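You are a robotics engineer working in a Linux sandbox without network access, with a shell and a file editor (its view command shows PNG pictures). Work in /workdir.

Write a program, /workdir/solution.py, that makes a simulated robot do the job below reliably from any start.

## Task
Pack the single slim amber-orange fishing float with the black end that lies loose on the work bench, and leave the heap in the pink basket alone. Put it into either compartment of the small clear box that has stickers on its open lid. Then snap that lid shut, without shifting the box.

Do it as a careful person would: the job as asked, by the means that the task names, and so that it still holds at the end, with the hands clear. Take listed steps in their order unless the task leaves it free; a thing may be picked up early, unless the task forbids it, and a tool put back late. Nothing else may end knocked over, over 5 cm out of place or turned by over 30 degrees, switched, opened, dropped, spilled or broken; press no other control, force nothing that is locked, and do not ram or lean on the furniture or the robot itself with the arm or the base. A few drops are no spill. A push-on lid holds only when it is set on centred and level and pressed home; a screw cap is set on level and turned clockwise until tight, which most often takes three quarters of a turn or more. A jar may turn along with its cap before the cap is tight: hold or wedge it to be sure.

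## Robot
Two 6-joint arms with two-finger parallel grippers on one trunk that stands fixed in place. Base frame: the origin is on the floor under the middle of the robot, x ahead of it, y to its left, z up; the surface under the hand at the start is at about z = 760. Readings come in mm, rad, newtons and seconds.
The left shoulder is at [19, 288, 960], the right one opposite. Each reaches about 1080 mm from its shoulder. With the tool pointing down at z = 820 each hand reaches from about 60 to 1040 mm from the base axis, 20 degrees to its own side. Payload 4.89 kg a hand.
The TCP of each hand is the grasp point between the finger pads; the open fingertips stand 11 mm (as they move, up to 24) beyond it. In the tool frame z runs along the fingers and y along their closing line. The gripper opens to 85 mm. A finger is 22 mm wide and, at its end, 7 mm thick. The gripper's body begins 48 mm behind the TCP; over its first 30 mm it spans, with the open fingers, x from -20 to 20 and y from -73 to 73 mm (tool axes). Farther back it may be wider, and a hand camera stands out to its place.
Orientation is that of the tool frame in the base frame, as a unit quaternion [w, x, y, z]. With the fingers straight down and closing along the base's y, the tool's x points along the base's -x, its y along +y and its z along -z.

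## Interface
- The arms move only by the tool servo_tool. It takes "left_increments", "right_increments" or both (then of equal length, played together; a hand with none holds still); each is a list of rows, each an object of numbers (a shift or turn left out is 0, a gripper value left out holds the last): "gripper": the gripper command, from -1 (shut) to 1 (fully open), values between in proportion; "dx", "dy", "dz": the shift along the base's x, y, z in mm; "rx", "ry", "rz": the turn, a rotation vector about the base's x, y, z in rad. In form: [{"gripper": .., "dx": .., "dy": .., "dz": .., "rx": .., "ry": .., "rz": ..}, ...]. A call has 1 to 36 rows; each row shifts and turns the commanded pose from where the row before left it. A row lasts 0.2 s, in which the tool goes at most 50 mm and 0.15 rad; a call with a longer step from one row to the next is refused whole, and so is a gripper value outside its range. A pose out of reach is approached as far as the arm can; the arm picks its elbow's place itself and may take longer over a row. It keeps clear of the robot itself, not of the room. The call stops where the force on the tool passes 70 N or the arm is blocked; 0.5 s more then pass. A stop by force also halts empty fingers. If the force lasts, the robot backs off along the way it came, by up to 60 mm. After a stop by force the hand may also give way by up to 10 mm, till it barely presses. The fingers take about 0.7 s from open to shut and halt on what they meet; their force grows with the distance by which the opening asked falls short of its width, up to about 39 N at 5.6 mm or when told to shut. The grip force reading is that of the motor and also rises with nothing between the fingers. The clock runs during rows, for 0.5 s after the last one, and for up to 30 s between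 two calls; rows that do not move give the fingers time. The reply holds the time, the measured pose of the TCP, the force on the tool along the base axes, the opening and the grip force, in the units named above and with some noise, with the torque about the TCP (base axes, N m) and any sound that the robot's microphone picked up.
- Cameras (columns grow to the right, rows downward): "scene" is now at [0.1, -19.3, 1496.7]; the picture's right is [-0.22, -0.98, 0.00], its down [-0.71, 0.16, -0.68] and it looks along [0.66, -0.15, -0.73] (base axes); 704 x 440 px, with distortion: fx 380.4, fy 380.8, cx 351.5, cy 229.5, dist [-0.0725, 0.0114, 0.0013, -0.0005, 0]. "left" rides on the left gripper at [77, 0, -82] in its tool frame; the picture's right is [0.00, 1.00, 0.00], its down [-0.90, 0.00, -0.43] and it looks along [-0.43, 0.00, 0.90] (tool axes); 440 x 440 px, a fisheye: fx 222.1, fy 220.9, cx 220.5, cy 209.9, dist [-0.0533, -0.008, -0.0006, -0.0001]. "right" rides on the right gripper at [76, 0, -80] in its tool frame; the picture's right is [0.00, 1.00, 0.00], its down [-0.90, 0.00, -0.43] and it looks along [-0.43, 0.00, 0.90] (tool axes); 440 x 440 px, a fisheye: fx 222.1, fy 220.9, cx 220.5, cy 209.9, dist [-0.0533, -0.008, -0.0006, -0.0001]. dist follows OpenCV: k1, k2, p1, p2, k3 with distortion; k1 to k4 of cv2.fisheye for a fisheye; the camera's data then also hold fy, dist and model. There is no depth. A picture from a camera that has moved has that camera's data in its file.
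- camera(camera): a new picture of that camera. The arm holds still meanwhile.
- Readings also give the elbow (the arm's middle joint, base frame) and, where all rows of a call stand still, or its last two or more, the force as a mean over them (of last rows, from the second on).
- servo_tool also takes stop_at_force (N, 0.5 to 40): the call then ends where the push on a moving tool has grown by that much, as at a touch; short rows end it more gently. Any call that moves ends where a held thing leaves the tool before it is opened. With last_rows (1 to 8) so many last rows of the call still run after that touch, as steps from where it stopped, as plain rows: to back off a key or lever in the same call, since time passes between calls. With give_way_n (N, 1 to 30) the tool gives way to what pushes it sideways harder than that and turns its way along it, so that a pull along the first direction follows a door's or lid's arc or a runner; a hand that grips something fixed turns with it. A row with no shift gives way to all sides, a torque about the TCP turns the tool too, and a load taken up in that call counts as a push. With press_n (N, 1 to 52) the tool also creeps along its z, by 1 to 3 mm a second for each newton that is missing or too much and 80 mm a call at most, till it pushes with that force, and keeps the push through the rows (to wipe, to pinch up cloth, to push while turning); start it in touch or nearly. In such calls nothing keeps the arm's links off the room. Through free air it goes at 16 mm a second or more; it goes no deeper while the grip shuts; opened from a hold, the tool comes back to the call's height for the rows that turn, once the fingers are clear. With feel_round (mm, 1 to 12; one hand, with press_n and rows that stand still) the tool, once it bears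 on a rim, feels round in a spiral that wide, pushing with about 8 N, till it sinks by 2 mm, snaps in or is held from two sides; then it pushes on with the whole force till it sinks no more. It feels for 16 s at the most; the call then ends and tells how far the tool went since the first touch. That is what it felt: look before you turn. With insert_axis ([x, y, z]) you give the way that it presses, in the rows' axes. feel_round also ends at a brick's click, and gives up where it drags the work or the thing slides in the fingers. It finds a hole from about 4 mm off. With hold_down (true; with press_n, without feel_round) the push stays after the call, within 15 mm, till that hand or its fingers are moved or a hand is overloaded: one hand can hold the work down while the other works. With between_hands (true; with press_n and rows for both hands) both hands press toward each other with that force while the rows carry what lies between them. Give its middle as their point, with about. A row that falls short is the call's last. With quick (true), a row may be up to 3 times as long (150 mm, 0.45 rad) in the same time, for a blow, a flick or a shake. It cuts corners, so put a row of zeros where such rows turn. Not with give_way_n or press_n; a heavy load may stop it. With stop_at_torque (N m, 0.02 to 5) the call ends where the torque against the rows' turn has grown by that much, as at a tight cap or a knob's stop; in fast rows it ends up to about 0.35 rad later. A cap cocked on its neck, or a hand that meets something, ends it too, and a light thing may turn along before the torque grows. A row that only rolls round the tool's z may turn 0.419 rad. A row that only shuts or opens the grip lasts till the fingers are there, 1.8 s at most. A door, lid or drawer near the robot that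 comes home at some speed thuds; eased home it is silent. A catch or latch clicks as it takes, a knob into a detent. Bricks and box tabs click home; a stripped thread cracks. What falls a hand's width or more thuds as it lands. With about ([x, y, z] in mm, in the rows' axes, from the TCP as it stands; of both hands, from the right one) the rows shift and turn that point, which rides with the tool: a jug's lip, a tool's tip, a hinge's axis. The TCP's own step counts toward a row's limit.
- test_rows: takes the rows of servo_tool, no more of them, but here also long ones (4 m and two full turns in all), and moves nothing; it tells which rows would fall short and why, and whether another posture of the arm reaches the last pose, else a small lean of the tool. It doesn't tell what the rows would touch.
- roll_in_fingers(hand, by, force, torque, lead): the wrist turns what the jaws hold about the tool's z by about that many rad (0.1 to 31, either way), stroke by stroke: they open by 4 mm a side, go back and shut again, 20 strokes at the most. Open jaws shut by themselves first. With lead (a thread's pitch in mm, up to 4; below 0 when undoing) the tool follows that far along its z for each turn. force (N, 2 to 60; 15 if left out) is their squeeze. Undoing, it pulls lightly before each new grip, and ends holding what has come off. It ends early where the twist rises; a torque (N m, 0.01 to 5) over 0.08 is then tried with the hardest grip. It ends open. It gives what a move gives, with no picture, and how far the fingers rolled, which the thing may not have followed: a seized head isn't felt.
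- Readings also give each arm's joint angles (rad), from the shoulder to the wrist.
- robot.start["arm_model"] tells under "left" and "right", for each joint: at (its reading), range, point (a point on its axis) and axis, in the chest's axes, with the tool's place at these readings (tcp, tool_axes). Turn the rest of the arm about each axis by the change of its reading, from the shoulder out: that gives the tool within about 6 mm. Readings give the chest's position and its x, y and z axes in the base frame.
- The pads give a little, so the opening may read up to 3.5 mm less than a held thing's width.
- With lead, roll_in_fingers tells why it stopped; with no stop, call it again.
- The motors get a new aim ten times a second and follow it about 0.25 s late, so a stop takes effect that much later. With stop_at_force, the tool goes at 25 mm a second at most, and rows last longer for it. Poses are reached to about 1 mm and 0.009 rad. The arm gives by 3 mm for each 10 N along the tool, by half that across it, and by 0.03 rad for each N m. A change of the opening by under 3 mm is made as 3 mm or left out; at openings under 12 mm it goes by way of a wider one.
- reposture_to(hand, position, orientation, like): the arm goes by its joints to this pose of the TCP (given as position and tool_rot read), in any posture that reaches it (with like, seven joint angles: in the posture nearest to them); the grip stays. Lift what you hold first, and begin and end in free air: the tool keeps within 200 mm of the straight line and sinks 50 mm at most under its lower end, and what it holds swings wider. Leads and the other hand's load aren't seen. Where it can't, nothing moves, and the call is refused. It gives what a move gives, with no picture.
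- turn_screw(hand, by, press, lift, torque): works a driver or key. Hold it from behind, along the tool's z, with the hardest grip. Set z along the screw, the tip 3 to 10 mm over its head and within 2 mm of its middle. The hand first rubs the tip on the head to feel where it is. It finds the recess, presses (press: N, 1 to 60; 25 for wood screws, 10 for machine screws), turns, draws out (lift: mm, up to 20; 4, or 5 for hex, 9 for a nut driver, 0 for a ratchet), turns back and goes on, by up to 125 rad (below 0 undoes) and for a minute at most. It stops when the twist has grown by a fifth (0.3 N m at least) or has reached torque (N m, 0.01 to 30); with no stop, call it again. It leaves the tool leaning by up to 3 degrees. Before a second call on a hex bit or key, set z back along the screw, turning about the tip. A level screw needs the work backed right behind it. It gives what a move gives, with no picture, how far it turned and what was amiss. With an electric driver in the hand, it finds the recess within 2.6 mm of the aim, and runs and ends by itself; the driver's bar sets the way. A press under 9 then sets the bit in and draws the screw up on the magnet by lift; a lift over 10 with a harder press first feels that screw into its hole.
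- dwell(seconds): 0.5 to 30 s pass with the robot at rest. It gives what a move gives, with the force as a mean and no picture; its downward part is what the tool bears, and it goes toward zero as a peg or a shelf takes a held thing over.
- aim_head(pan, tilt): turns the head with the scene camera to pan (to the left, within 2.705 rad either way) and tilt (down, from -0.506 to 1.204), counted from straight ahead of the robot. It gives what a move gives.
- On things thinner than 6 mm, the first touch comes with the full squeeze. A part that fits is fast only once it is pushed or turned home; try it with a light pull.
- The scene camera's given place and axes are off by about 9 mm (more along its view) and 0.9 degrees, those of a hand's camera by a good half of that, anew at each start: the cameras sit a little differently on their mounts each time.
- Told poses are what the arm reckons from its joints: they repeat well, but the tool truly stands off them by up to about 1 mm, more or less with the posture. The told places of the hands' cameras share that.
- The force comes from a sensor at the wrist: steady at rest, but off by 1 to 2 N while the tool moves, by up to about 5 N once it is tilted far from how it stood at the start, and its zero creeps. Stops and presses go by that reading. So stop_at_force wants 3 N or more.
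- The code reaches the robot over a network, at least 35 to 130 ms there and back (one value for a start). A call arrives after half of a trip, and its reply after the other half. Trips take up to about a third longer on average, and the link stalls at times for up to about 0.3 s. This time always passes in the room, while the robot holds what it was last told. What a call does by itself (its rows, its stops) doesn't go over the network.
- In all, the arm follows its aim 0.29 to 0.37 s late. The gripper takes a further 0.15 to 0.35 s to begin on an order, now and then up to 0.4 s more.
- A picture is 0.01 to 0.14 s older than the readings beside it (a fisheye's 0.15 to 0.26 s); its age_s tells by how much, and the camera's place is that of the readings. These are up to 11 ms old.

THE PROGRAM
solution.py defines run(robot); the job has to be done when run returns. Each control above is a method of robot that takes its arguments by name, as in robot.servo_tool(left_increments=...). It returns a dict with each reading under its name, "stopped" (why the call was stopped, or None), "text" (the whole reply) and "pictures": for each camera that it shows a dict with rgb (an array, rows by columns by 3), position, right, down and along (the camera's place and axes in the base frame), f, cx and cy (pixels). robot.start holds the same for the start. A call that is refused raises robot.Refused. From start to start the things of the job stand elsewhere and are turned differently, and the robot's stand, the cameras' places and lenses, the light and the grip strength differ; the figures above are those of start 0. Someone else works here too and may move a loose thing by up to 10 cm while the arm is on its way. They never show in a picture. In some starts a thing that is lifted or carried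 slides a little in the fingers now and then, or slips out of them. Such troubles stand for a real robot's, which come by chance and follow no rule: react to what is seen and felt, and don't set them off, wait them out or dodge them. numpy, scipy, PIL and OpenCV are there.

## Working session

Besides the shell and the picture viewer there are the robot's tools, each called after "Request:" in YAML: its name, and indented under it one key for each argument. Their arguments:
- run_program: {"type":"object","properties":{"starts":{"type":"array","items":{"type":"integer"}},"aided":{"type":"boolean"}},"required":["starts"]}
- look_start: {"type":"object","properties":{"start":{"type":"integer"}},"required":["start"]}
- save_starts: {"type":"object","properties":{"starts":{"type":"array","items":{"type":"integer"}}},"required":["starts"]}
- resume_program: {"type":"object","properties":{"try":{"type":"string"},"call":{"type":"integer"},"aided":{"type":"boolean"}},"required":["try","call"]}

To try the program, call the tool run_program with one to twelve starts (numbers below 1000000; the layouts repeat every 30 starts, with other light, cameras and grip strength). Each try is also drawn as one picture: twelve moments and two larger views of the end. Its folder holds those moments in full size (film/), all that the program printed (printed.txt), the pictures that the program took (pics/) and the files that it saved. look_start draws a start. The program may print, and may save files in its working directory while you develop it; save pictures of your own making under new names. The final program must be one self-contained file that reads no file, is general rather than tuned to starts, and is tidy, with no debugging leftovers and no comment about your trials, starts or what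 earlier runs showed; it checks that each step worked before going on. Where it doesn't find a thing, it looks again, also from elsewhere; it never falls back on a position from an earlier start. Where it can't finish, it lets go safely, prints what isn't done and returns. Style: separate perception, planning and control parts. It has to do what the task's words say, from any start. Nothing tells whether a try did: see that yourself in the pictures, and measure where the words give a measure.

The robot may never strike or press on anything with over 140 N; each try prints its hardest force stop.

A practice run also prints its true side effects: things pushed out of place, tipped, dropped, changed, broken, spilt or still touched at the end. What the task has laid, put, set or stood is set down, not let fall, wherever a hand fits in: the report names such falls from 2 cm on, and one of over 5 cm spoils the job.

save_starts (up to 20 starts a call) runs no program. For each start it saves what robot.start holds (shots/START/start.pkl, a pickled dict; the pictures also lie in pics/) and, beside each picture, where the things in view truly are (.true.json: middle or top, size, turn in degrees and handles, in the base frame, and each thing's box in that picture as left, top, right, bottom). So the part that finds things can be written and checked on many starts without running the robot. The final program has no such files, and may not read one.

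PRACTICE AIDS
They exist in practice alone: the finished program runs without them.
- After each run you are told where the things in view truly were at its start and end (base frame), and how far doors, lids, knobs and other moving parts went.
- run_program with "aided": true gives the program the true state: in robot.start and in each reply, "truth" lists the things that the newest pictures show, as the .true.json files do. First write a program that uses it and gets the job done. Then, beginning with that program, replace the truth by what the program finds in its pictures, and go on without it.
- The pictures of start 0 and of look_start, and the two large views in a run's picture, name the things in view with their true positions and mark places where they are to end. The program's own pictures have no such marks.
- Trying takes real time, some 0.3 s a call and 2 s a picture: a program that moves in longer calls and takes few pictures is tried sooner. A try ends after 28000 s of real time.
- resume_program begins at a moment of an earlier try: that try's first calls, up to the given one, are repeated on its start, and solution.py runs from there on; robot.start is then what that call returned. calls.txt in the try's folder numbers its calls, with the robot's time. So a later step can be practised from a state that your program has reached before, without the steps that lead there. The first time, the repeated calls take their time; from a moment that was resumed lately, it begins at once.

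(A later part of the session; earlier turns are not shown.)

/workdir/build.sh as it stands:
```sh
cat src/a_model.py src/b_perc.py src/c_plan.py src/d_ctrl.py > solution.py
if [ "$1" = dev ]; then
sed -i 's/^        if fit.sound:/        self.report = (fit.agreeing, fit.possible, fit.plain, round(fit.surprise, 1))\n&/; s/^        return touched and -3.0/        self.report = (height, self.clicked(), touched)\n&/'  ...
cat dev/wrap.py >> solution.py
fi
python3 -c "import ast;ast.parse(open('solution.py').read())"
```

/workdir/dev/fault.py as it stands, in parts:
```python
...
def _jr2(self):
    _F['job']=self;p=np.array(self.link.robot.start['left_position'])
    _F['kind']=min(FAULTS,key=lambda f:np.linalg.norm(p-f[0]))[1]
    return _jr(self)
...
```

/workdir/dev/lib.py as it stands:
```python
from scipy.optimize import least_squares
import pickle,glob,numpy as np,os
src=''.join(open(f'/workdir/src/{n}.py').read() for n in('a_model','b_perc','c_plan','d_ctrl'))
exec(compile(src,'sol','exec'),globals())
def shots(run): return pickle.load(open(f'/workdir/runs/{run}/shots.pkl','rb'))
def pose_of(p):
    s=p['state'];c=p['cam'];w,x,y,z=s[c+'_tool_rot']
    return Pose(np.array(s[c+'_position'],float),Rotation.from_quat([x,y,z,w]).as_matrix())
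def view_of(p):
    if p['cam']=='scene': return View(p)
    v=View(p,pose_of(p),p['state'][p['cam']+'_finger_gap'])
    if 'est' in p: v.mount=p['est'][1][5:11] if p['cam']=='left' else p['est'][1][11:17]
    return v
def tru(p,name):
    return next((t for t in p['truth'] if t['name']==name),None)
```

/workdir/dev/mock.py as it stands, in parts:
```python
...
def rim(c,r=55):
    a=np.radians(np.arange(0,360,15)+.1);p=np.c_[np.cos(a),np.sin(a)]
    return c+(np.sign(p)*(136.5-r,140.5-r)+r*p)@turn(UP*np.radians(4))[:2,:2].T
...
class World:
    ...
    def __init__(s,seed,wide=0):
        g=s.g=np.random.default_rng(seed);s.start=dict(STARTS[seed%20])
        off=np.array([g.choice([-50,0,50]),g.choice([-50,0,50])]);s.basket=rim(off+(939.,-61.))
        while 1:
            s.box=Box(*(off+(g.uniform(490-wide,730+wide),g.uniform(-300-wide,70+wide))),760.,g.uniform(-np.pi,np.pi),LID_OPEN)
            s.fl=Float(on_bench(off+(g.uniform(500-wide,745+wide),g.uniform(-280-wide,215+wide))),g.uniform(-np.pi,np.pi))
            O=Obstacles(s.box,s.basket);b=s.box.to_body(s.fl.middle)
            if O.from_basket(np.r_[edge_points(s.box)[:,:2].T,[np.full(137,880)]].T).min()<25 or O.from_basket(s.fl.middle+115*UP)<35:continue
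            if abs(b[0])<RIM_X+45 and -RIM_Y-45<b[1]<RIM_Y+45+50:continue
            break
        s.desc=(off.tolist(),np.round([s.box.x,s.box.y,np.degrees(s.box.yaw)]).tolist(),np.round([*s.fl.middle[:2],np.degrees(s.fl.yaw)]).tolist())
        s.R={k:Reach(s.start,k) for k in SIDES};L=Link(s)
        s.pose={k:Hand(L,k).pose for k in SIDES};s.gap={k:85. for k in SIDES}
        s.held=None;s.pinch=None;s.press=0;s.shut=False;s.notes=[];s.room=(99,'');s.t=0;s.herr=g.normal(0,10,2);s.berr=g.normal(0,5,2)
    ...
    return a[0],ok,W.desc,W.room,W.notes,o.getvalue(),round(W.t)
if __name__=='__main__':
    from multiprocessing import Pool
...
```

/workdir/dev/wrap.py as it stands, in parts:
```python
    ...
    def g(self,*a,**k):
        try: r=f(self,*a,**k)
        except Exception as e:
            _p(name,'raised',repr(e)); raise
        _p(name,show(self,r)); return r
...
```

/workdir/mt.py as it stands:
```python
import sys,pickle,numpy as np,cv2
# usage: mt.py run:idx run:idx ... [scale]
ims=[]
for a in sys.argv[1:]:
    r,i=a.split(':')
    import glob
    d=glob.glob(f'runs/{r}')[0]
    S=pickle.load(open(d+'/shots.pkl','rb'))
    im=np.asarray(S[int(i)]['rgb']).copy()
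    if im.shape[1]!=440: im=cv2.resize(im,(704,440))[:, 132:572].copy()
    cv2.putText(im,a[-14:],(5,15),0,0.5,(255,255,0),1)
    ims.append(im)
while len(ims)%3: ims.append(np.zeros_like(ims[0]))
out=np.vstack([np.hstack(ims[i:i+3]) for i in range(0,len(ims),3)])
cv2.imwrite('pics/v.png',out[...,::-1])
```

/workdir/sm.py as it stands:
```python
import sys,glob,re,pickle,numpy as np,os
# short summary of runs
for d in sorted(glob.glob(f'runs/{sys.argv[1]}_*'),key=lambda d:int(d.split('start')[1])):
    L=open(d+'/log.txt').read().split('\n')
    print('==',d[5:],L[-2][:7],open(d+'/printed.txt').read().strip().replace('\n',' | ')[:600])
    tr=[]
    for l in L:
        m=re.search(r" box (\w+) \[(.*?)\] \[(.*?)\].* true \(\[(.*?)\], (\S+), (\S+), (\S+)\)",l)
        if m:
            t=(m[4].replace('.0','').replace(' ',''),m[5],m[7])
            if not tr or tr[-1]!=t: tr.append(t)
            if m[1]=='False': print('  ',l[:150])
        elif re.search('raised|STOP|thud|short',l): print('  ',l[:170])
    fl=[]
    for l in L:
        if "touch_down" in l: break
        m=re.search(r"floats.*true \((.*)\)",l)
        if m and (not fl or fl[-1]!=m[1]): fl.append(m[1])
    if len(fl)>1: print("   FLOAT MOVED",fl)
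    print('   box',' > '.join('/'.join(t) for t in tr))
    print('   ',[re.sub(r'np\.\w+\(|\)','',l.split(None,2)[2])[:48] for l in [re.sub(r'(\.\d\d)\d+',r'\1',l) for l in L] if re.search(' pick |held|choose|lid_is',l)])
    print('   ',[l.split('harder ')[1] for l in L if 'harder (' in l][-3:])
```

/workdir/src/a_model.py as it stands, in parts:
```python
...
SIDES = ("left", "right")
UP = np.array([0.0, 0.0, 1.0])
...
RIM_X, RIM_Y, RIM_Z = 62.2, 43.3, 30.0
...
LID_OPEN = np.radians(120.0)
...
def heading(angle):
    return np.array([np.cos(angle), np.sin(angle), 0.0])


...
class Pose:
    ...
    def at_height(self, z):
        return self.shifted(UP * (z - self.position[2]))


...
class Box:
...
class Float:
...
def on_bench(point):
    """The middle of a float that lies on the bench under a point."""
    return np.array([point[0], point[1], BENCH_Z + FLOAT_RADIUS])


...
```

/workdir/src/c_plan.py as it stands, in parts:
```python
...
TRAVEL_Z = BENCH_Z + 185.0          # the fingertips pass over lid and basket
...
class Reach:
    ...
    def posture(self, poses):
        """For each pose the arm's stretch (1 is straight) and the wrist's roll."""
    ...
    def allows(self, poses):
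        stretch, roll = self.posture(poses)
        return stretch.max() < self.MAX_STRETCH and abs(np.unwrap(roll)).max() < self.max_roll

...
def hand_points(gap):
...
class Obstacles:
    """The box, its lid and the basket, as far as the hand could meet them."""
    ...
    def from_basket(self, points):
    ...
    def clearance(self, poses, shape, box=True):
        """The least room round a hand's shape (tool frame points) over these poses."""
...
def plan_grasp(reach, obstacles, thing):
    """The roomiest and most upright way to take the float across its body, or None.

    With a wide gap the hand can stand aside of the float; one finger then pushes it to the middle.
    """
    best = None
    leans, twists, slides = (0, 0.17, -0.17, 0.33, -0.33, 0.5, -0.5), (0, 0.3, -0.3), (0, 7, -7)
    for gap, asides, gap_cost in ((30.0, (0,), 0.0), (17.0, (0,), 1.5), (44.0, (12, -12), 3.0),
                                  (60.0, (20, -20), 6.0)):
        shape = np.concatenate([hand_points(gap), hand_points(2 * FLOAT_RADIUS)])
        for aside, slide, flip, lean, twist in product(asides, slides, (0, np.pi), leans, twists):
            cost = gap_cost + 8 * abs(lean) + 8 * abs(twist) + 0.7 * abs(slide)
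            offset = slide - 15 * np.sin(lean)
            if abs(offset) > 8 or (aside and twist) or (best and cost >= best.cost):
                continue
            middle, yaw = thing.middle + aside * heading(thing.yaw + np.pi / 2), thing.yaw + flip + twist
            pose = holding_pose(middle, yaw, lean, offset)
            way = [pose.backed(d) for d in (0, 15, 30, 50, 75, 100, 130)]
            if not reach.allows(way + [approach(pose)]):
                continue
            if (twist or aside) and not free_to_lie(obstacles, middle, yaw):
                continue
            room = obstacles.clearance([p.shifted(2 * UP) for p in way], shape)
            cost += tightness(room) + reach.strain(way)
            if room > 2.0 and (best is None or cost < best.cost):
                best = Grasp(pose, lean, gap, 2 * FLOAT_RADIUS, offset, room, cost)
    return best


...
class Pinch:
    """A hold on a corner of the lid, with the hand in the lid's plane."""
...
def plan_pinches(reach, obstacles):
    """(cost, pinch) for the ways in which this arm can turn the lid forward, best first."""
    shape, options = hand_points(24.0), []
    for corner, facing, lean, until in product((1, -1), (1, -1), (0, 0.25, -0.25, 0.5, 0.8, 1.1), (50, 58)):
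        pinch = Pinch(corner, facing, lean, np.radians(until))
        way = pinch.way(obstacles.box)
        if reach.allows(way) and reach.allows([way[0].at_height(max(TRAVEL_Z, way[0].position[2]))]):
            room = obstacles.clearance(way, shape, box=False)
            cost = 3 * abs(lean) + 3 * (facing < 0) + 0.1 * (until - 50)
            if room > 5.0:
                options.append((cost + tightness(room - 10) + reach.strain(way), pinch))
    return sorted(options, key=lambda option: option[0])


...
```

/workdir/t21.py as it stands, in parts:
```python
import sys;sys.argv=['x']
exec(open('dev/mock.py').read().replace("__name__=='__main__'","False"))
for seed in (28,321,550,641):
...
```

```bash
cd /workdir && cat > t22.py <<'E'
import sys;sys.argv=['x']
exec(open('dev/mock.py').read().replace("__name__=='__main__'","False"))
for seed in (98,318,442,29):
    w=World(seed);O=Obstacles(w.box,w.basket);print(seed,w.desc)
    shape=hand_points(24.)
    for side in SIDES:
        R=w.R[side]
        for corner,facing in product((1,-1),(1,-1)):
            o=[]
            for lean in (0,.5,.8,1.1,1.4):
                way=Pinch(corner,facing,lean,np.radians(50)).way(w.box);s,r=R.posture(way+[way[0].at_height(TRAVEL_Z)]);r=np.unwrap(r)
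                o.append(f"{s.max():.2f} {abs(r).max():.1f} {O.clearance(way,shape,box=False):4.0f}")
            print('  ',side[0],corner,facing,' | '.join(o))
E
python3 t22.py
```

```text
98 ([0, 50], [694.0, -223.0, -75.0], [521.0, -57.0, -79.0])
   l 1 1 1.25 0.9   23 | 1.41 0.9   49 | 1.48 0.8   60 | 1.53 0.7   60 | 1.56 0.6   60
   l 1 -1 1.25 2.6   36 | 1.41 3.1   60 | 1.48 3.3   60 | 1.53 3.6   60 | 1.56 3.8   60
   l -1 1 1.15 2.5  -16 | 0.99 2.3  -22 | 0.89 2.4  -25 | 0.85 2.8  -24 | 0.87 4.0  -16
   l -1 -1 1.15 1.0  -17 | 0.99 0.9  -22 | 0.89 1.0  -24 | 0.85 1.0  -24 | 0.87 0.9  -16
   r 1 1 1.05 1.4   23 | 1.05 1.3   49 | 1.04 1.2   60 | 1.03 1.0   60 | 1.02 0.7   60
   r 1 -1 1.05 1.8   36 | 1.05 2.2   60 | 1.04 2.6   60 | 1.03 3.2   60 | 1.02 3.6   60
   r -1 1 1.05 1.7  -16 | 1.06 1.5  -22 | 1.05 1.4  -25 | 1.04 1.3  -24 | 1.03 0.9  -16
   r -1 -1 1.05 1.5  -17 | 1.06 1.7  -22 | 1.05 2.0  -24 | 1.04 2.4  -24 | 1.03 3.4  -16
318 ([-50, 50], [627.0, -29.0, -82.0], [643.0, -208.0, 94.0])
   l 1 1 1.08 1.1  -24 | 1.20 1.0  -29 | 1.25 0.9  -31 | 1.29 0.8  -34 | 1.31 0.6  -33
   l 1 -1 1.08 2.3  -24 | 1.20 2.8  -29 | 1.25 3.1  -31 | 1.29 3.5  -34 | 1.31 3.7  -33
   l -1 1 1.01 2.2  -20 | 0.89 2.0  -21 | 0.81 2.0  -23 | 0.73 2.0  -21 | 0.68 2.5  -10
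   l -1 -1 1.01 1.2  -20 | 0.89 1.3  -21 | 0.81 1.4  -23 | 0.73 1.4  -21 | 0.68 1.4  -10
   r 1 1 1.04 1.8  -24 | 0.97 1.6  -29 | 0.93 1.5  -31 | 0.88 1.3  -34 | 0.86 1.0  -33
   r 1 -1 1.04 1.5  -24 | 0.97 1.6  -29 | 0.93 1.8  -31 | 0.88 2.2  -34 | 0.86 3.3  -33
   r -1 1 1.08 1.4  -20 | 1.15 1.2  -21 | 1.17 1.1  -23 | 1.19 1.0  -21 | 1.20 0.7  -10
   r -1 -1 1.08 1.9  -20 | 1.15 2.3  -21 | 1.17 2.7  -23 | 1.19 3.2  -21 | 1.20 3.7  -10
442 ([0, 0], [680.0, -264.0, -76.0], [672.0, -97.0, 135.0])
   l 1 1 1.27 0.9   23 | 1.43 0.8   47 | 1.50 0.8   60 | 1.55 0.7   60 | 1.58 0.6   60
   l 1 -1 1.27 2.6   31 | 1.43 3.1   60 | 1.50 3.4   60 | 1.55 3.6   60 | 1.58 3.8   60
   l -1 1 1.17 2.5  -13 | 1.00 2.4  -17 | 0.91 2.5  -19 | 0.87 2.8  -19 | 0.89 4.0   -6
   l -1 -1 1.17 0.9  -13 | 1.00 0.9  -17 | 0.91 1.0  -19 | 0.87 1.0  -19 | 0.89 0.8   -6
   r 1 1 1.02 1.4   23 | 1.03 1.3   47 | 1.03 1.1   60 | 1.02 1.0   60 | 1.00 0.7   60
   r 1 -1 1.02 1.9   31 | 1.03 2.3   60 | 1.03 2.7   60 | 1.02 3.2   60 | 1.00 3.7   60
   r -1 1 1.02 1.7  -13 | 1.03 1.5  -17 | 1.02 1.4  -19 | 1.00 1.3  -19 | 0.99 1.0   -6
   r -1 -1 1.02 1.5  -13 | 1.03 1.7  -17 | 1.02 1.9  -19 | 1.00 2.3  -19 | 0.99 3.3   -6
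29 ([50, -50], [662.0, -158.0, -85.0], [582.0, -320.0, -38.0])
   l 1 1 1.21 1.1    3 | 1.33 1.0    3 | 1.39 0.9   12 | 1.43 0.8   26 | 1.45 0.6   43
   l 1 -1 1.21 2.4    3 | 1.33 2.8    3 | 1.39 3.2   12 | 1.43 3.5   26 | 1.45 3.7   44
   l -1 1 1.12 2.3    5 | 0.99 2.1    5 | 0.90 2.1    6 | 0.82 2.3   18 | 0.83 3.0   34
   l -1 -1 1.12 1.1    5 | 0.99 1.2    5 | 0.90 1.2    6 | 0.82 1.2   18 | 0.83 1.0   34
   r 1 1 1.02 1.6    3 | 0.98 1.4    3 | 0.95 1.3   12 | 0.92 1.2   26 | 0.90 0.9   43
   r 1 -1 1.02 1.6    3 | 0.98 1.9    3 | 0.95 2.2   12 | 0.92 2.7   26 | 0.90 3.5   44
   r -1 1 1.05 1.4    5 | 1.09 1.3    5 | 1.11 1.2    6 | 1.12 1.0   18 | 1.12 0.8   34
   r -1 -1 1.05 1.8    5 | 1.09 2.1    5 | 1.11 2.5    6 | 1.12 3.0   18 | 1.12 3.6   34
```

```bash
cd /workdir && grep -ho "lean=[-0-9.]*, until" runs/*/log.txt | sort | uniq -c; python3 - <<'E'
from dev.ed import *
sub(C,"(0, 0.25, -0.25, 0.5, 0.8, 1.1), (50, 58)):","(0, 0.25, -0.25, 0.5, 0.8), (50, 58)):")
sub(C,"cost = 3 * abs(lean) + 3 * (facing < 0) + 0.1 * (until - 50)","cost = 3 * abs(lean) + 20 * (lean > 0.6) + 3 * (facing < 0) + 0.1 * (until - 50)")
sub(C,"if reach.allows(way) and reach.allows([way[0].at_height(max(TRAVEL_Z, way[0].position[2]))]):","if reach.allows(way) and reach.allows([way[0].at_height(max(TRAVEL_Z, way[0].position[2]))]):")
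E
sh build.sh dev
```

```text
      4 lean=-0.25, until
     67 lean=0, until
      1 lean=0.25, until
     12 lean=0.5, until
```

Request:
run_program:
  starts: [23,53,28,9,21]
  aided: true

```text
start 23: the program ran to its end; ended at 141 s after 70 calls; force stops 0; side effects: none; picture: runs/023_start23/film.png
truly, at the start (base frame, mm): amber float middle [734.0, 69.0, 765.0], turned -91.0 degrees; labelled sorting box middle [525.0, 95.0, 775.0], turned 151.0 degrees; labelled sorting box lid middle [489.0, 31.0, 827.0], turned to 120.1 degrees (shut 0.0, open 182.0); lime barrel float middle [909.0, -58.0, 817.0], turned 79.0 degrees; white bottle cap middle [790.0, -350.0, 766.0], turned -90.0 degrees; wooden float middle [918.0, -23.0, 822.0], turned 36.0 degrees; small lime float middle [928.0, -33.0, 829.0], turned 64.0 degrees; wooden float middle [936.0, -83.0, 818.0], turned 53.0 degrees; orange float middle [936.0, -68.0, 813.0], turned 27.0 degrees; knotted bead bag middle [973.0, 448.0, 856.0], turned -93.0 degrees; maroon bead bag middle [968.0, 512.0, 853.0], turned -93.0 degrees; pink basket middle [939.0, -11.0, 842.0], turned -86.0 degrees; small lime float middle [956.0, -75.0, 822.0], turned 55.0 degrees; wooden float middle [928.0, -2.0, 823.0], turned -85.0 degrees; large lime float middle [951.0, -39.0, 819.0], turned -109.0 degrees; small paper bag middle [991.0, 515.0, 852.0]
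truly, at the end (base frame, mm): amber float middle [553.0, 92.0, 768.0], turned -100.0 degrees; labelled sorting box middle [526.0, 95.0, 775.0], turned 150.0 degrees; labelled sorting box lid middle [526.0, 95.0, 796.0], turned to -0.0 degrees (shut 0.0, open 182.0); wooden float middle [928.0, -2.0, 823.0], turned -85.0 degrees; pink basket middle [939.0, -11.0, 842.0], turned -86.0 degrees; small lime float middle [928.0, -33.0, 829.0], turned 64.0 degrees
truly, parts that move: labelled sorting box lid turns from 0 (shut) to 182 (open) degrees: 120.1 at the start, -0 to 120.1 on the way, -0 at the end
Done: the float is in the box and the lid is snapped shut.

start 53: the program ran to its end; ended at 139 s after 71 calls; force stops 0; side effects: none; picture: runs/023_start53/film.png
truly, at the start (base frame, mm): amber float middle [734.0, 69.0, 765.0], turned -91.0 degrees; labelled sorting box middle [525.0, 95.0, 775.0], turned 151.0 degrees; labelled sorting box lid middle [489.0, 31.0, 827.0], turned to 120.1 degrees (shut 0.0, open 182.0); knotted bead bag middle [973.0, 449.0, 856.0], turned -93.0 degrees; white bottle cap middle [790.0, -350.0, 766.0], turned -90.0 degrees; maroon bead bag middle [968.0, 512.0, 853.0], turned -93.0 degrees
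truly, at the end (base frame, mm): amber float middle [559.0, 84.0, 768.0], turned -123.0 degrees; labelled sorting box middle [526.0, 96.0, 775.0], turned 150.0 degrees; labelled sorting box lid middle [526.0, 95.0, 796.0], turned to -0.0 degrees (shut 0.0, open 182.0); pink float middle [843.0, 42.0, 799.0], turned -93.0 degrees; small lime float middle [924.0, 72.0, 819.0], turned 79.0 degrees; wooden float middle [928.0, -2.0, 823.0], turned -85.0 degrees; pink basket middle [939.0, -11.0, 842.0], turned -86.0 degrees; small lime float middle [928.0, -32.0, 829.0], turned 64.0 degrees
truly, parts that move: labelled sorting box lid turns from 0 (shut) to 182 (open) degrees: 120.1 at the start, -0 to 120.1 on the way, -0 at the end
Done: the float is in the box and the lid is snapped shut.

start 28: the program ran to its end; ended at 146 s after 77 calls; force stops 0; side effects: none; picture: runs/023_start28/film.png
truly, at the start (base frame, mm): amber float middle [733.0, -114.0, 765.0], turned 58.0 degrees; labelled sorting box middle [678.0, -229.0, 775.0], turned 129.0 degrees; labelled sorting box lid middle [621.0, -275.0, 827.0], turned to 120.1 degrees (shut 0.0, open 182.0); mobile phone middle [736.0, -556.0, 764.0], turned -84.0 degrees
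truly, at the end (base frame, mm): amber float middle [701.0, -242.0, 768.0], turned -138.0 degrees; labelled sorting box middle [678.0, -228.0, 775.0], turned 130.0 degrees; labelled sorting box lid middle [678.0, -228.0, 796.0], turned to -0.0 degrees (shut 0.0, open 182.0); wooden float middle [851.0, -152.0, 820.0], turned -63.0 degrees; small lime float middle [859.0, -200.0, 818.0], turned 130.0 degrees; lime barrel float middle [849.0, -128.0, 822.0], turned -47.0 degrees; orange float middle [857.0, -166.0, 812.0], turned -141.0 degrees; orange float middle [868.0, -181.0, 815.0], turned -41.0 degrees; small lime float middle [860.0, -138.0, 814.0], turned -19.0 degrees; red and navy float middle [850.0, -115.0, 814.0], turned -117.0 degrees; orange float middle [885.0, -133.0, 822.0], turned 4.0 degrees; orange float middle [885.0, -182.0, 810.0], turned -71.0 degrees; large lime float middle [866.0, -115.0, 820.0], turned -97.0 degrees; orange float middle [875.0, -183.0, 800.0], turned -77.0 degrees; wooden float middle [883.0, -211.0, 810.0], turned 172.0 degrees; pink float middle [874.0, -147.0, 809.0], turned 170.0 degrees
truly, parts that move: labelled sorting box lid turns from 0 (shut) to 182 (open) degrees: 120.1 at the start, -0 to 120.1 on the way, -0 at the end; pliers handle turns from 0 (shut) to 28 (open) degrees: 0 at the start, 0 to 0 on the way, 0 at the end
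Done: the float is in the box and the lid is snapped shut.

start 9: the program ran to its end; ended at 148 s after 72 calls; force stops 0; side effects: none; picture: runs/023_start9/film.png
truly, at the start (base frame, mm): amber float middle [824.0, -16.0, 765.0], turned -156.0 degrees; labelled sorting box middle [543.0, 42.0, 775.0], turned 179.0 degrees; labelled sorting box lid middle [542.0, -31.0, 827.0], turned to 120.1 degrees (shut 0.0, open 182.0)
truly, at the end (base frame, mm): amber float middle [571.0, 47.0, 768.0], turned 89.0 degrees; labelled sorting box middle [542.0, 42.0, 775.0], turned 179.0 degrees; labelled sorting box lid middle [542.0, 42.0, 796.0], turned to -0.0 degrees (shut 0.0, open 182.0); wooden float middle [890.0, 16.0, 819.0], turned 90.0 degrees
truly, parts that move: labelled sorting box lid turns from 0 (shut) to 182 (open) degrees: 120.1 at the start, -0 to 120.3 on the way, -0 at the end
Done: the float is in the box and the lid is snapped shut.

start 21: the program ran to its end; ended at 150 s after 77 calls; force stops 1, the hardest at 70 N; side effects: none; picture: runs/023_start21/film.png
truly, at the start (base frame, mm): amber float middle [780.0, 54.0, 765.0], turned 10.0 degrees; labelled sorting box middle [751.0, -172.0, 775.0], turned -23.0 degrees; labelled sorting box lid middle [780.0, -104.0, 827.0], turned to 120.1 degrees (shut 0.0, open 182.0); white bottle cap middle [840.0, -400.0, 766.0], turned -90.0 degrees; mobile phone middle [786.0, -506.0, 764.0], turned -84.0 degrees; pliers handle middle [932.0, -407.0, 765.0], turned to 0.0 degrees (shut 0.0, open 28.0); flat-nosed pliers middle [932.0, -421.0, 764.0], turned -90.0 degrees; steel rod middle [938.0, -381.0, 762.0], turned -87.0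 degrees; swivel box lid middle [916.0, -548.0, 800.0], turned to -0.0 degrees (shut 0.0, open 182.0); swivel bag middle [915.0, -504.0, 774.0], turned 5.0 degrees
truly, at the end (base frame, mm): amber float middle [721.0, -164.0, 768.0], turned 66.0 degrees; labelled sorting box middle [752.0, -172.0, 775.0], turned -24.0 degrees; labelled sorting box lid middle [752.0, -172.0, 796.0], turned to -0.0 degrees (shut 0.0, open 182.0); wooden float middle [896.0, -124.0, 821.0], turned -79.0 degrees; small lime float middle [909.0, -151.0, 818.0], turned 130.0 degrees; wooden float middle [901.0, -102.0, 820.0], turned -63.0 degrees; orange float middle [918.0, -132.0, 815.0], turned -41.0 degrees; orange float middle [907.0, -116.0, 812.0], turned -141.0 degrees; lime barrel float middle [899.0, -78.0, 822.0], turned -47.0 degrees; small lime float middle [910.0, -88.0, 814.0], turned -19.0 degrees; wooden float middle [933.0, -161.0, 810.0], turned 172.0 degrees; orange float middle [925.0, -133.0, 800.0], turned -77.0 degrees; orange float middle [935.0, -132.0, 810.0], turned -71.0 degrees; red and navy float middle [900.0, -65.0, 814.0], turned -117.0 degrees; orange float middle [935.0, -83.0, 822.0], turned 4.0 degrees; wooden float middle [890.0, -34.0, 819.0], turned 90.0 degrees
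truly, parts that move: labelled sorting box lid turns from 0 (shut) to 182 (open) degrees: 120.1 at the start, -0 to 120.1 on the way, -0 at the end; pliers handle turns from 0 (shut) to 28 (open) degrees: 0 at the start, 0 to 0 on the way, 0 at the end; swivel box lid turns from 0 (shut) to 182 (open) degrees: -0 at the start, -0 to -0 on the way, -0 at the end
Done: the float is in the box and the lid is snapped shut.
```

```bash
cd /workdir && python3 sm.py 023 | grep -vE "^   box"; grep -hE "measure_basket|reach_for|touch_down" runs/023_start{23,53,28,9}/log.txt | cut -c1-170; grep -B6 -A2 STOP runs/023_start21/log.txt | cut -c1-200; python3 mt.py 023_start23:5 023_start23:6 023_start23:7 023_start23:8 023_start23:9 023_start23:10
```

```text
== 023_start9  144.8  Done: the float is in the box and the lid is snapped shut.
    ['pick (-0.5, 30.0, 6.9, 14.0, 9.3', 'held 11.52', 'held 11.47', 'held 10.44', 'choose_pinch Pinch(corner=-1, facing=1, lean=0, ', 'lid_is_shut (np.True_, (0.71, True, True']
    ['(799.8, 13.3)', '(799.3, 16.0)', '(797.0, 12.9)']
== 023_start21  147.0  Done: the float is in the box and the lid is snapped shut.
    138.6 #17 STOP stopped in row 3 (right hand): the force on the tool passed its limit at 70 N (the readings are from after the stop); the commanded pose is now the measur
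    ['pick (0, 30.0, 0.6, 20.1, 9.1', 'held -1.85', 'held -2.81', 'held -1.60', 'choose_pinch Pinch(corner=-1, facing=1, lean=0.2', 'lid_is_shut (np.True_, (1.39, True, True']
    ['(799.2, 18.1)', '(798.9, 20.7)', '(797.3, 2.8)']
== 023_start23  138.1  Done: the float is in the box and the lid is snapped shut.
    ['pick (-0.5, 30.0, 6.6, 15.5, 9.1', 'held 9.22', 'held 9.31', 'held 8.95', 'choose_pinch Pinch(corner=-1, facing=1, lean=0, ', 'lid_is_shut (np.True_, (0.02, True, True']
    ['(799.8, 9.6)', '(799.5, 11.8)', '(797.2, 9.4)']
== 023_start28  143.2  Done: the float is in the box and the lid is snapped shut.
    ['pick (-0.17, 30.0, 4.1, 14.9, 9.2', 'held 5.12', 'held 7.41', 'held 8.73', 'choose_pinch Pinch(corner=1, facing=1, lean=0, u', 'lid_is_shut (np.True_, (0.92, True, True']
    ['(798.5, 14.3)', '(798.3, 16.1)', '(795.9, 13.7)']
== 023_start53  135.9  Done: the float is in the box and the lid is snapped shut.
    ['pick (-0.5, 30.0, 6.9, 14.2, 9.1', 'held 10.14', 'held 9.56', 'held 10.37', 'choose_pinch Pinch(corner=-1, facing=1, lean=0, ', 'lid_is_shut (np.True_, (0.48, True, True']
    ['(799.4, 12.4)', '(799.0, 14.6)', '(797.2, 13.1)']
  22.4 #3 measure_basket []
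  28.6 #5 measure_basket [([791.0, -136.0], [951.0, 124.0])]
  44.8 #6 touch_down [735.3  57.6 765.9]
  44.8 #6 reach_for (29.6, array([ 0.13, -0.46, -0.88]))
  61.6 #9 touch_down [548.   76.2 769.3]
  22.2 #3 measure_basket []
  27.8 #5 measure_basket [([789.0, -132.0], [933.0, 124.0])]
  43.7 #6 touch_down [736.6  57.8 765.9]
  43.7 #6 reach_for (29.6, array([ 0.13, -0.46, -0.88]))
  60.2 #9 touch_down [547.6  72.6 767.8]
  27.6 #4 measure_basket [([795.0, -259.0], [915.0, -111.0])]
  31.8 #6 measure_basket [([795.0, -259.0], [915.0, -111.0]), ([793.0, -220.0], [889.0, 20.0])]
  44.6 #7 touch_down [ 736.  -110.1  761.6]
  44.6 #7 reach_for (30.0, array([ 0.12,  0.11, -0.99]))
  65.4 #10 touch_down [ 692.2 -256.3  764.3]
  23.2 #3 measure_basket []
  30.5 #5 measure_basket [([848.0, -148.0], [1020.0, 100.0])]
  47.5 #6 touch_down [834.3 -14.1 766.4]
  47.5 #6 reach_for (29.6, array([ 0.48,  0.06, -0.88]))
  66.4 #9 touch_down [572.5  33.4 771.2]
 132.5 #17 press_harder (799.7, 12.6)
 134.0 #17 press_harder (799.6, 14.3)
 135.6 #17 press_harder (799.5, 16.2)
 137.1 #17 press_harder (799.2, 18.1)
 138.6 #17 press_harder (798.9, 20.7)
 138.6 #17 heard click
 138.6 #17 STOP stopped in row 3 (right hand): the force on the tool passed its limit at 70 N (the readings are from after the stop); the commanded pose is now the measured one
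 139.7 #17 press_harder (797.3, 2.8)
 147.0 #17 lid_is_shut (np.True_, (np.float64(1.3992076134660465), True, True))
```

View /workdir/pics/v.png

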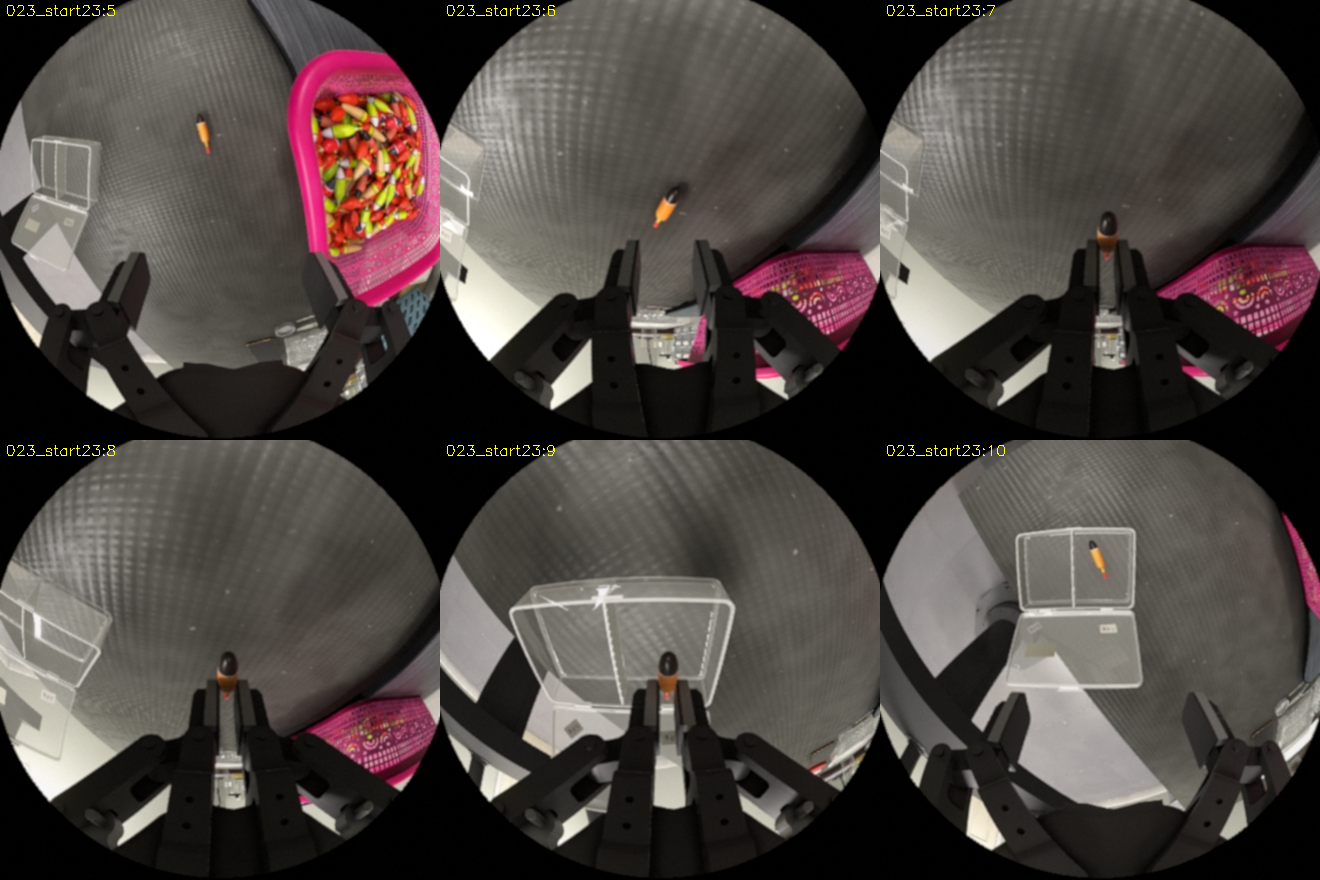

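```bash
cd /workdir && sh build.sh dev && python3 - <<'E'
import pickle
s=open('solution.py').read()
T=[(list(pickle.load(open(f'shots/{n}/start.pkl','rb'))['left_position']),k) for n,k in {3:('a44','lean'),18:('a60','push'),0:('a60','lean'),12:('a44','push')}.items()]
a='''            if abs(offset) > 8 or (aside and twist) or (best and cost >= best.cost):'''
assert a in s
s=s.replace(a,'''            cost -= 30 * (f"a{gap:.0f}" in _K)\n'''+a)
a="20 * (lean > 0.6)"
assert a in s
s=s.replace(a,"(-40 if 'lean' in _K else 20) * (lean > 0.6)")
s+=f'''
_K=[]
_pp=plan_push
def plan_push(*a):
    if 'push' in _K:
        _K.remove('push');return None
    return _pp(*a)
_r3=run
def run(robot):
    _K[:]=min({T!r},key=lambda f:np.linalg.norm(np.array(robot.start['left_position'])-f[0]))[1]
    _r3(robot)
'''
open('solution.py','w').write(s)
E
```

```text
(no output)
```

Request:
run_program:
  starts: [3,18,0,12]
  aided: true

```text
start 3: the program ran to its end; ended at 159 s after 74 calls; force stops 0; side effects: none; picture: runs/024_start3/film.png
truly, at the start (base frame, mm): amber float middle [751.0, 59.0, 765.0], turned -127.0 degrees; labelled sorting box middle [648.0, -189.0, 775.0], turned 32.0 degrees; labelled sorting box lid middle [609.0, -127.0, 827.0], turned to 120.1 degrees (shut 0.0, open 182.0); mobile phone middle [786.0, -556.0, 764.0], turned -84.0 degrees
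truly, at the end (base frame, mm): amber float middle [623.0, -207.0, 768.0], turned -60.0 degrees; labelled sorting box middle [647.0, -188.0, 775.0], turned 30.0 degrees; labelled sorting box lid middle [647.0, -188.0, 796.0], turned to -0.0 degrees (shut 0.0, open 182.0); wooden float middle [896.0, -174.0, 821.0], turned -79.0 degrees; wooden float middle [901.0, -152.0, 820.0], turned -63.0 degrees; orange float middle [935.0, -133.0, 822.0], turned 4.0 degrees; red and navy float middle [958.0, -189.0, 810.0], turned -58.0 degrees; lime barrel float middle [959.0, -158.0, 817.0], turned 79.0 degrees; large lime float middle [926.0, -48.0, 827.0], turned 6.0 degrees; pink float middle [953.0, -112.0, 815.0], turned 39.0 degrees; small lime float middle [967.0, -178.0, 814.0], turned 98.0 degrees; wooden float middle [952.0, -87.0, 822.0], turned 54.0 degrees; pink float middle [958.0, -145.0, 811.0], turned 177.0 degrees; wooden float middle [968.0, -123.0, 822.0], turned 36.0 degrees; orange float middle [951.0, -70.0, 822.0], turned 32.0 degrees; small lime float middle [978.0, -132.0, 829.0], turned 64.0 degrees
truly, parts that move: labelled sorting box lid turns from 0 (shut) to 182 (open) degrees: 120.1 at the start, -0 to 120.3 on the way, -0 at the end; pliers handle turns from 0 (shut) to 28 (open) degrees: 0 at the start, 0 to 0 on the way, 0 at the end
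Done: the float is in the box and the lid is snapped shut.

start 18: the program ran to its end; ended at 155 s after 81 calls; force stops 0; side effects: none; picture: runs/024_start18/film.png
truly, at the start (base frame, mm): amber float middle [782.0, 77.0, 765.0], turned -165.0 degrees; labelled sorting box middle [512.0, -155.0, 775.0], turned -118.0 degrees; labelled sorting box lid middle [577.0, -189.0, 827.0], turned to 120.1 degrees (shut 0.0, open 182.0); white bottle cap middle [790.0, -450.0, 766.0], turned -90.0 degrees; mobile phone middle [736.0, -556.0, 764.0], turned -84.0 degrees; pliers handle middle [882.0, -457.0, 765.0], turned to 0.0 degrees (shut 0.0, open 28.0); swivel box lid middle [866.0, -598.0, 800.0], turned to -0.0 degrees (shut 0.0, open 182.0); flat-nosed pliers middle [882.0, -471.0, 764.0], turned -90.0 degrees; steel rod middle [888.0, -431.0, 762.0], turned -87.0 degrees; swivel bag middle [865.0, -554.0, 774.0], turned 5.0 degrees; swivel box middle [866.0, -598.0, 777.0], turned -87.0 degrees; knotted bead bag middle [973.0, 349.0, 856.0], turned -93.0 degrees; wooden float middle [906.0, -35.0, 819.0], turned -28.0 degrees; swivel bag middle [873.0, -642.0, 775.0], turned -2.0 degrees
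truly, at the end (base frame, mm): amber float middle [522.0, -126.0, 768.0], turned 152.0 degrees; labelled sorting box middle [512.0, -156.0, 775.0], turned -117.0 degrees; labelled sorting box lid middle [512.0, -156.0, 796.0], turned to -0.0 degrees (shut 0.0, open 182.0); wooden float middle [840.0, -84.0, 819.0], turned 90.0 degrees; wooden float middle [846.0, -174.0, 821.0], turned -79.0 degrees; lime barrel float middle [849.0, -128.0, 822.0], turned -47.0 degrees; wooden float middle [851.0, -152.0, 820.0], turned -63.0 degrees; red and navy float middle [850.0, -115.0, 814.0], turned -117.0 degrees; orange float middle [849.0, -152.0, 807.0], turned -85.0 degrees; lime barrel float middle [851.0, -179.0, 808.0], turned -81.0 degrees; small lime float middle [860.0, -138.0, 814.0], turned -19.0 degrees; orange float middle [853.0, -119.0, 799.0], turned -47.0 degrees; orange float middle [860.0, -136.0, 801.0], turned -22.0 degrees; pink float middle [854.0, -92.0, 798.0], turned 125.0 degrees; small lime float middle [859.0, -200.0, 818.0], turned 130.0 degrees; orange float middle [863.0, -151.0, 800.0], turned 61.0 degrees
truly, parts that move: labelled sorting box lid turns from 0 (shut) to 182 (open) degrees: 120.1 at the start, -0 to 120.1 on the way, -0 at the end; pliers handle turns from 0 (shut) to 28 (open) degrees: 0 at the start, 0 to 0 on the way, 0 at the end; swivel box lid turns from 0 (shut) to 182 (open) degrees: -0 at the start, -0 to -0 on the way, -0 at the end
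Trying again: this hand cannot push the lid.
Done: the float is in the box and the lid is snapped shut.

start 0: the program ran to its end; ended at 145 s after 72 calls; force stops 0; side effects: none; picture: runs/024_start0/film.png
truly, at the start (base frame, mm): amber float middle [510.0, 32.0, 765.0], turned -125.0 degrees; labelled sorting box middle [686.0, -73.0, 775.0], turned -118.0 degrees; labelled sorting box lid middle [752.0, -107.0, 827.0], turned to 120.1 degrees (shut 0.0, open 182.0); white bottle cap middle [790.0, -400.0, 766.0], turned -90.0 degrees; lime barrel float middle [909.0, -108.0, 817.0], turned 79.0 degrees; small lime float middle [917.0, -128.0, 814.0], turned 98.0 degrees; mobile phone middle [736.0, -506.0, 764.0], turned -84.0 degrees; wooden float middle [936.0, -133.0, 818.0], turned 53.0 degrees; small lime float middle [928.0, -83.0, 829.0], turned 64.0 degrees; steel rod middle [888.0, -381.0, 762.0], turned -87.0 degrees; wooden float middle [918.0, -73.0, 822.0], turned 36.0 degrees; pliers handle middle [882.0, -407.0, 765.0], turned to 0.0 degrees (shut 0.0, open 28.0); small lime float middle [956.0, -125.0, 822.0], turned 55.0 degrees; flat-nosed pliers middle [882.0, -421.0, 764.0], turned -90.0 degrees; pink basket middle [939.0, -61.0, 842.0], turned -86.0 degrees; wooden float middle [928.0, -52.0, 823.0], turned -85.0 degrees
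truly, at the end (base frame, mm): amber float middle [697.0, -45.0, 768.0], turned 153.0 degrees; labelled sorting box middle [686.0, -75.0, 775.0], turned -117.0 degrees; labelled sorting box lid middle [686.0, -75.0, 796.0], turned to -0.0 degrees (shut 0.0, open 182.0); orange float middle [859.0, -29.0, 814.0], turned 42.0 degrees; large lime float middle [861.0, -43.0, 810.0], turned 37.0 degrees; large lime float middle [866.0, -65.0, 820.0], turned -97.0 degrees; red and navy float middle [857.0, -14.0, 818.0], turned -163.0 degrees; large lime float middle [876.0, 2.0, 827.0], turned 6.0 degrees; orange float middle [885.0, -83.0, 822.0], turned 4.0 degrees; pink float middle [870.0, 7.0, 814.0], turned -19.0 degrees; orange float middle [868.0, -132.0, 815.0], turned -41.0 degrees; wooden float middle [879.0, -54.0, 815.0], turned 81.0 degrees; pink float middle [874.0, -97.0, 809.0], turned 170.0 degrees; orange float middle [879.0, -19.0, 808.0], turned -83.0 degrees; orange float middle [879.0, 20.0, 815.0], turned 24.0 degrees; orange float middle [872.0, 29.0, 807.0], turned 1.0 degrees
truly, parts that move: labelled sorting box lid turns from 0 (shut) to 182 (open) degrees: 120.1 at the start, -0 to 120.4 on the way, -0 at the end; pliers handle turns from 0 (shut) to 28 (open) degrees: 0 at the start, 0 to 0 on the way, 0 at the end
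Done: the float is in the box and the lid is snapped shut.

start 12: the program ran to its end; ended at 169 s after 76 calls; force stops 0; side effects: none; picture: runs/024_start12/film.png
truly, at the start (base frame, mm): amber float middle [546.0, -156.0, 765.0], turned -124.0 degrees; labelled sorting box middle [564.0, -42.0, 775.0], turned -22.0 degrees; labelled sorting box lid middle [591.0, 27.0, 827.0], turned to 120.1 degrees (shut 0.0, open 182.0); white bottle cap middle [790.0, -400.0, 766.0], turned -90.0 degrees; mobile phone middle [736.0, -506.0, 764.0], turned -84.0 degrees; large lime float middle [876.0, 2.0, 827.0], turned 6.0 degrees; swivel box lid middle [866.0, -548.0, 800.0], turned to -0.0 degrees (shut 0.0, open 182.0); pliers handle middle [882.0, -407.0, 765.0], turned to 0.0 degrees (shut 0.0, open 28.0); swivel bag middle [865.0, -504.0, 774.0], turned 5.0 degrees; orange float middle [899.0, 33.0, 817.0], turned -2.0 degrees; flat-nosed pliers middle [882.0, -421.0, 764.0], turned -90.0 degrees; steel rod middle [888.0, -381.0, 762.0], turned -87.0 degrees; wooden float middle [906.0, 15.0, 819.0], turned -28.0 degrees; swivel box middle [866.0, -548.0, 777.0], turned -87.0 degrees; orange float middle [901.0, -20.0, 822.0], turned 32.0 degrees; pink float middle [896.0, -20.0, 811.0], turned -58.0 degrees
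truly, at the end (base frame, mm): amber float middle [532.0, -39.0, 768.0], turned 68.0 degrees; labelled sorting box middle [563.0, -43.0, 775.0], turned -22.0 degrees; labelled sorting box lid middle [563.0, -43.0, 796.0], turned to -0.0 degrees (shut 0.0, open 182.0); pink basket middle [939.0, -61.0, 842.0], turned -86.0 degrees; small lime float middle [924.0, 22.0, 819.0], turned 79.0 degrees; small lime float middle [942.0, 24.0, 821.0], turned -32.0 degrees
truly, parts that move: labelled sorting box lid turns from 0 (shut) to 182 (open) degrees: 120.1 at the start, -0 to 120.2 on the way, -0 at the end; swivel box lid turns from 0 (shut) to 182 (open) degrees: -0 at the start, -0 to -0 on the way, -0 at the end; pliers handle turns from 0 (shut) to 28 (open) degrees: 0 at the start, 0 to 0 on the way, 0 at the end
Trying again: this hand cannot push the lid.
Done: the float is in the box and the lid is snapped shut.
```

```bash
cd /workdir && python3 sm.py 024 | cut -c1-260; grep -hE "touch_down|reach_for" runs/024_*/log.txt | cut -c1-100
```

```text
== 024_start0  142.4  Done: the float is in the box and the lid is snapped shut.
   box 686,-73,775/-118.0/120.1 > 686,-74,776/-117.0/49.3 > 686,-75,775/-117.0/49.7
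    ['pick (0, 60.0, -24.0, 60.0, 9.3', 'held -0.51', 'held -0.28', 'held 0.60', 'choose_pinch Pinch(corner=1, facing=1, lean=0.8,', 'lid_is_shut (np.True_, (0.24, True, True']
    ['(799.7, 10.5)', '(799.4, 12.0)', '(797.1, 10.5)']
== 024_start3  155.8  Done: the float is in the box and the lid is snapped shut.
   box 648,-189,775/32.0/120.1 > 649,-192,775/31.0/50.1 > 647,-188,775/30.0/48.4
    ['pick (0, 44.0, -27.0, 60.0, 9.1', 'held 0.81', 'held 0.93', 'held 1.25', 'choose_pinch Pinch(corner=-1, facing=1, lean=0.8', 'lid_is_shut (np.True_, (1.07, True, True']
    ['(799.2, 14.2)', '(798.9, 16.1)', '(796.6, 13.7)']
== 024_start12  166.6  Trying again: this hand cannot push the lid. | Done: the float is in the box and the lid is snapped shut.
   box 564,-42,775/-22.0/120.1 > 563,-43,775/-22.0/50.3 > 563,-43,775/-22.0/50.2
    ['pick (0, 44.0, -27.0, 44.9, 9.2', 'held -1.15', 'held 0.93', 'choose_pinch Pinch(corner=-1, facing=1, lean=0, ', 'lid_is_shut (np.True_, (1.20, True, True']
    ['(799.4, 10.7)', '(798.9, 12.3)', '(797.0, 10.6)']
== 024_start18  152.5  Trying again: this hand cannot push the lid. | Done: the float is in the box and the lid is snapped shut.
   box 512,-155,775/-118.0/120.1 > 511,-155,775/-117.0/49.8
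    ['pick (-0.17, 60.0, -22.6, 24.3, 9.5', 'held 2.84', 'held 4.27', 'held 4.00', 'choose_pinch Pinch(corner=1, facing=1, lean=0, u', 'lid_is_shut (np.True_, (0.97, True, True']
    ['(799.4, 17.5)', '(799.2, 19.4)', '(796.7, 17.0)']
  42.9 #6 touch_down [528.   22.5 760.8]
  42.9 #6 reach_for (60.5, array([ 0.,  0., -1.]))
  60.0 #9 touch_down [699.8 -45.4 764.6]
  43.8 #5 touch_down [ 554.2 -162.8  761. ]
  43.8 #5 reach_for (44.5, array([ 0., -0., -1.]))
  63.8 #7 touch_down [534.6 -32.3 765.5]
  41.8 #6 touch_down [784.1  97.8 763.4]
  41.8 #6 reach_for (60.4, array([ 0.17,  0.04, -0.98]))
  60.1 #9 touch_down [ 528.3 -128.4  767.2]
  45.8 #5 touch_down [762.4  52.9 760.9]
  45.8 #5 reach_for (43.9, array([ 0.,  0., -1.]))
  64.9 #8 touch_down [ 623.5 -206.4  764.5]
```

```bash
cd /workdir && python3 - <<'E'
s=open('dev/mock.py').read()
L='''LAY=[(686,-73,-118,510,32,-125,939,-61),(475,-87,-116,575,265,176,889,-11),(563,-173,-57,554,226,143,939,-11),(648,-189,32,751,59,-127,989,-111),(556,67,36,503,-45,-51,989,-61),(548,41,-112,817,230,146,989,-61),(673,-230,71,511,38,34,939,-61),(746,-67,34,514,92,136,989,-61),(596,-266,167,739,202,-44,889,-11),(543,42,179,824,-16,-156,989,-11),(591,125,-125,827,184,-147,989,-11),(640,-151,90,624,158,46,989,-11),(564,-42,-22,546,-156,-124,939,-61),(519,48,79,524,171,-25,939,-61),(528,16,-169,630,184,94,939,-61),(678,-154,143,664,131,0,939,-61),(484,98,-85,608,-22,-97,889,-61),(522,87,-14,639,175,159,939,-61),(512,-155,-118,782,77,-165,939,-111),(624,-92,-169,481,-32,17,889,-61),
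(548,-239,-166,743,203,36,989,-61),(751,-172,-23,780,54,10,989,-61),(652,-244,-12,559,-11,100,939,-11),(525,95,151,734,69,-91,939,-11),(515,-198,171,559,204,13,939,-61),(635,-236,16,613,181,-27,939,-61),(513,-98,176,708,65,155,939,-11),(690,-68,3,725,176,-153,939,-61),(678,-229,129,733,-114,58,939,-111),(686,-4,125,714,131,104,939,-11)]
'''
s=s.replace("SH={}\n","SH={}\n"+L)
s=s.replace("            O=Obstacles(s.box,s.basket);b=","""            if wide<0:
                l=LAY[seed%30];off=np.array(l[6:])-(939,-61);s.basket=rim(np.array(l[6:],float));m=g.uniform(30,100)*heading(g.uniform(0,7))[:2];t=g.uniform(-.5,.5)
                s.box=Box(*(l[:2]+m*(wide==-3)),760.,np.radians(l[2])+t*(wide==-3)+g.normal(0,.005),LID_OPEN);s.fl=Float(on_bench(l[3:5]+m*(wide==-2)),np.radians(l[5])+t*(wide==-2))
                if wide==-1:break
            O=Obstacles(s.box,s.basket);b=""")
s=s.replace("g.uniform(490-wide,730+wide),g.uniform(-300-wide,70+wide)","g.uniform(490,730),g.uniform(-300,70)").replace("g.uniform(500-wide,745+wide),g.uniform(-280-wide,215+wide)","g.uniform(500,745),g.uniform(-280,215)")
s=s.replace("            if O.from_basket(np.r_","            if wide!=-2 and O.from_basket(np.r_",1).replace("or O.from_basket(s.fl.middle+115*UP)<35:continue","or wide!=-3 and O.from_basket(s.fl.middle+115*UP)<25:continue")
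s=s.replace("if abs(b[0])<RIM_X+45 and -RIM_Y-45<b[1]<RIM_Y+45+50:continue","if abs(b[0])<RIM_X+30 and -RIM_Y-30<b[1]<RIM_Y+45+30:continue")
open('dev/mock.py','w').write(s)
E
echo plain; timeout 250 python3 dev/mock.py "range(300)" -1 | cut -c1-300; echo float moved; timeout 300 python3 dev/mock.py "range(300)" -2 | cut -c1-300
```

```text
plain
float moved
76 False ([-50, 0], [484.0, 98.0, -85.0], [609.0, 76.0, -106.0])  [] ['Trying again: there is no room to take the float.', 'Not done: the float is not in the box and the lid is not snapped shut (too many attempts).']
130 True ([50, 50], [591.0, 125.0, -125.0], [865.0, 146.0, -130.0])  ['aside-ends'] []
171 False ([50, 0], [751.0, -172.0, -23.0], [868.0, 98.0, 32.0])  ['aside-ends'] ['Not done: the float is not in the box and the lid is not snapped shut (there is no free place in reach to take the float anew).']
205 True ([0, 0], [635.0, -236.0, 16.0], [580.0, 197.0, -0.0]) (-3.5, ['move', 'carry', 'deliver', 'pack_float']) [] []
220 False ([50, 50], [591.0, 125.0, -125.0], [920.0, 152.0, -166.0])  ['aside-ends'] ['Trying again: there is no room to take the float.', 'Not done: the float is not in the box and the lid is not snapped shut (there is no free place in reach to take the float anew).']
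250 True ([50, 50], [591.0, 125.0, -125.0], [885.0, 150.0, -171.0])  ['aside-ends'] []
```

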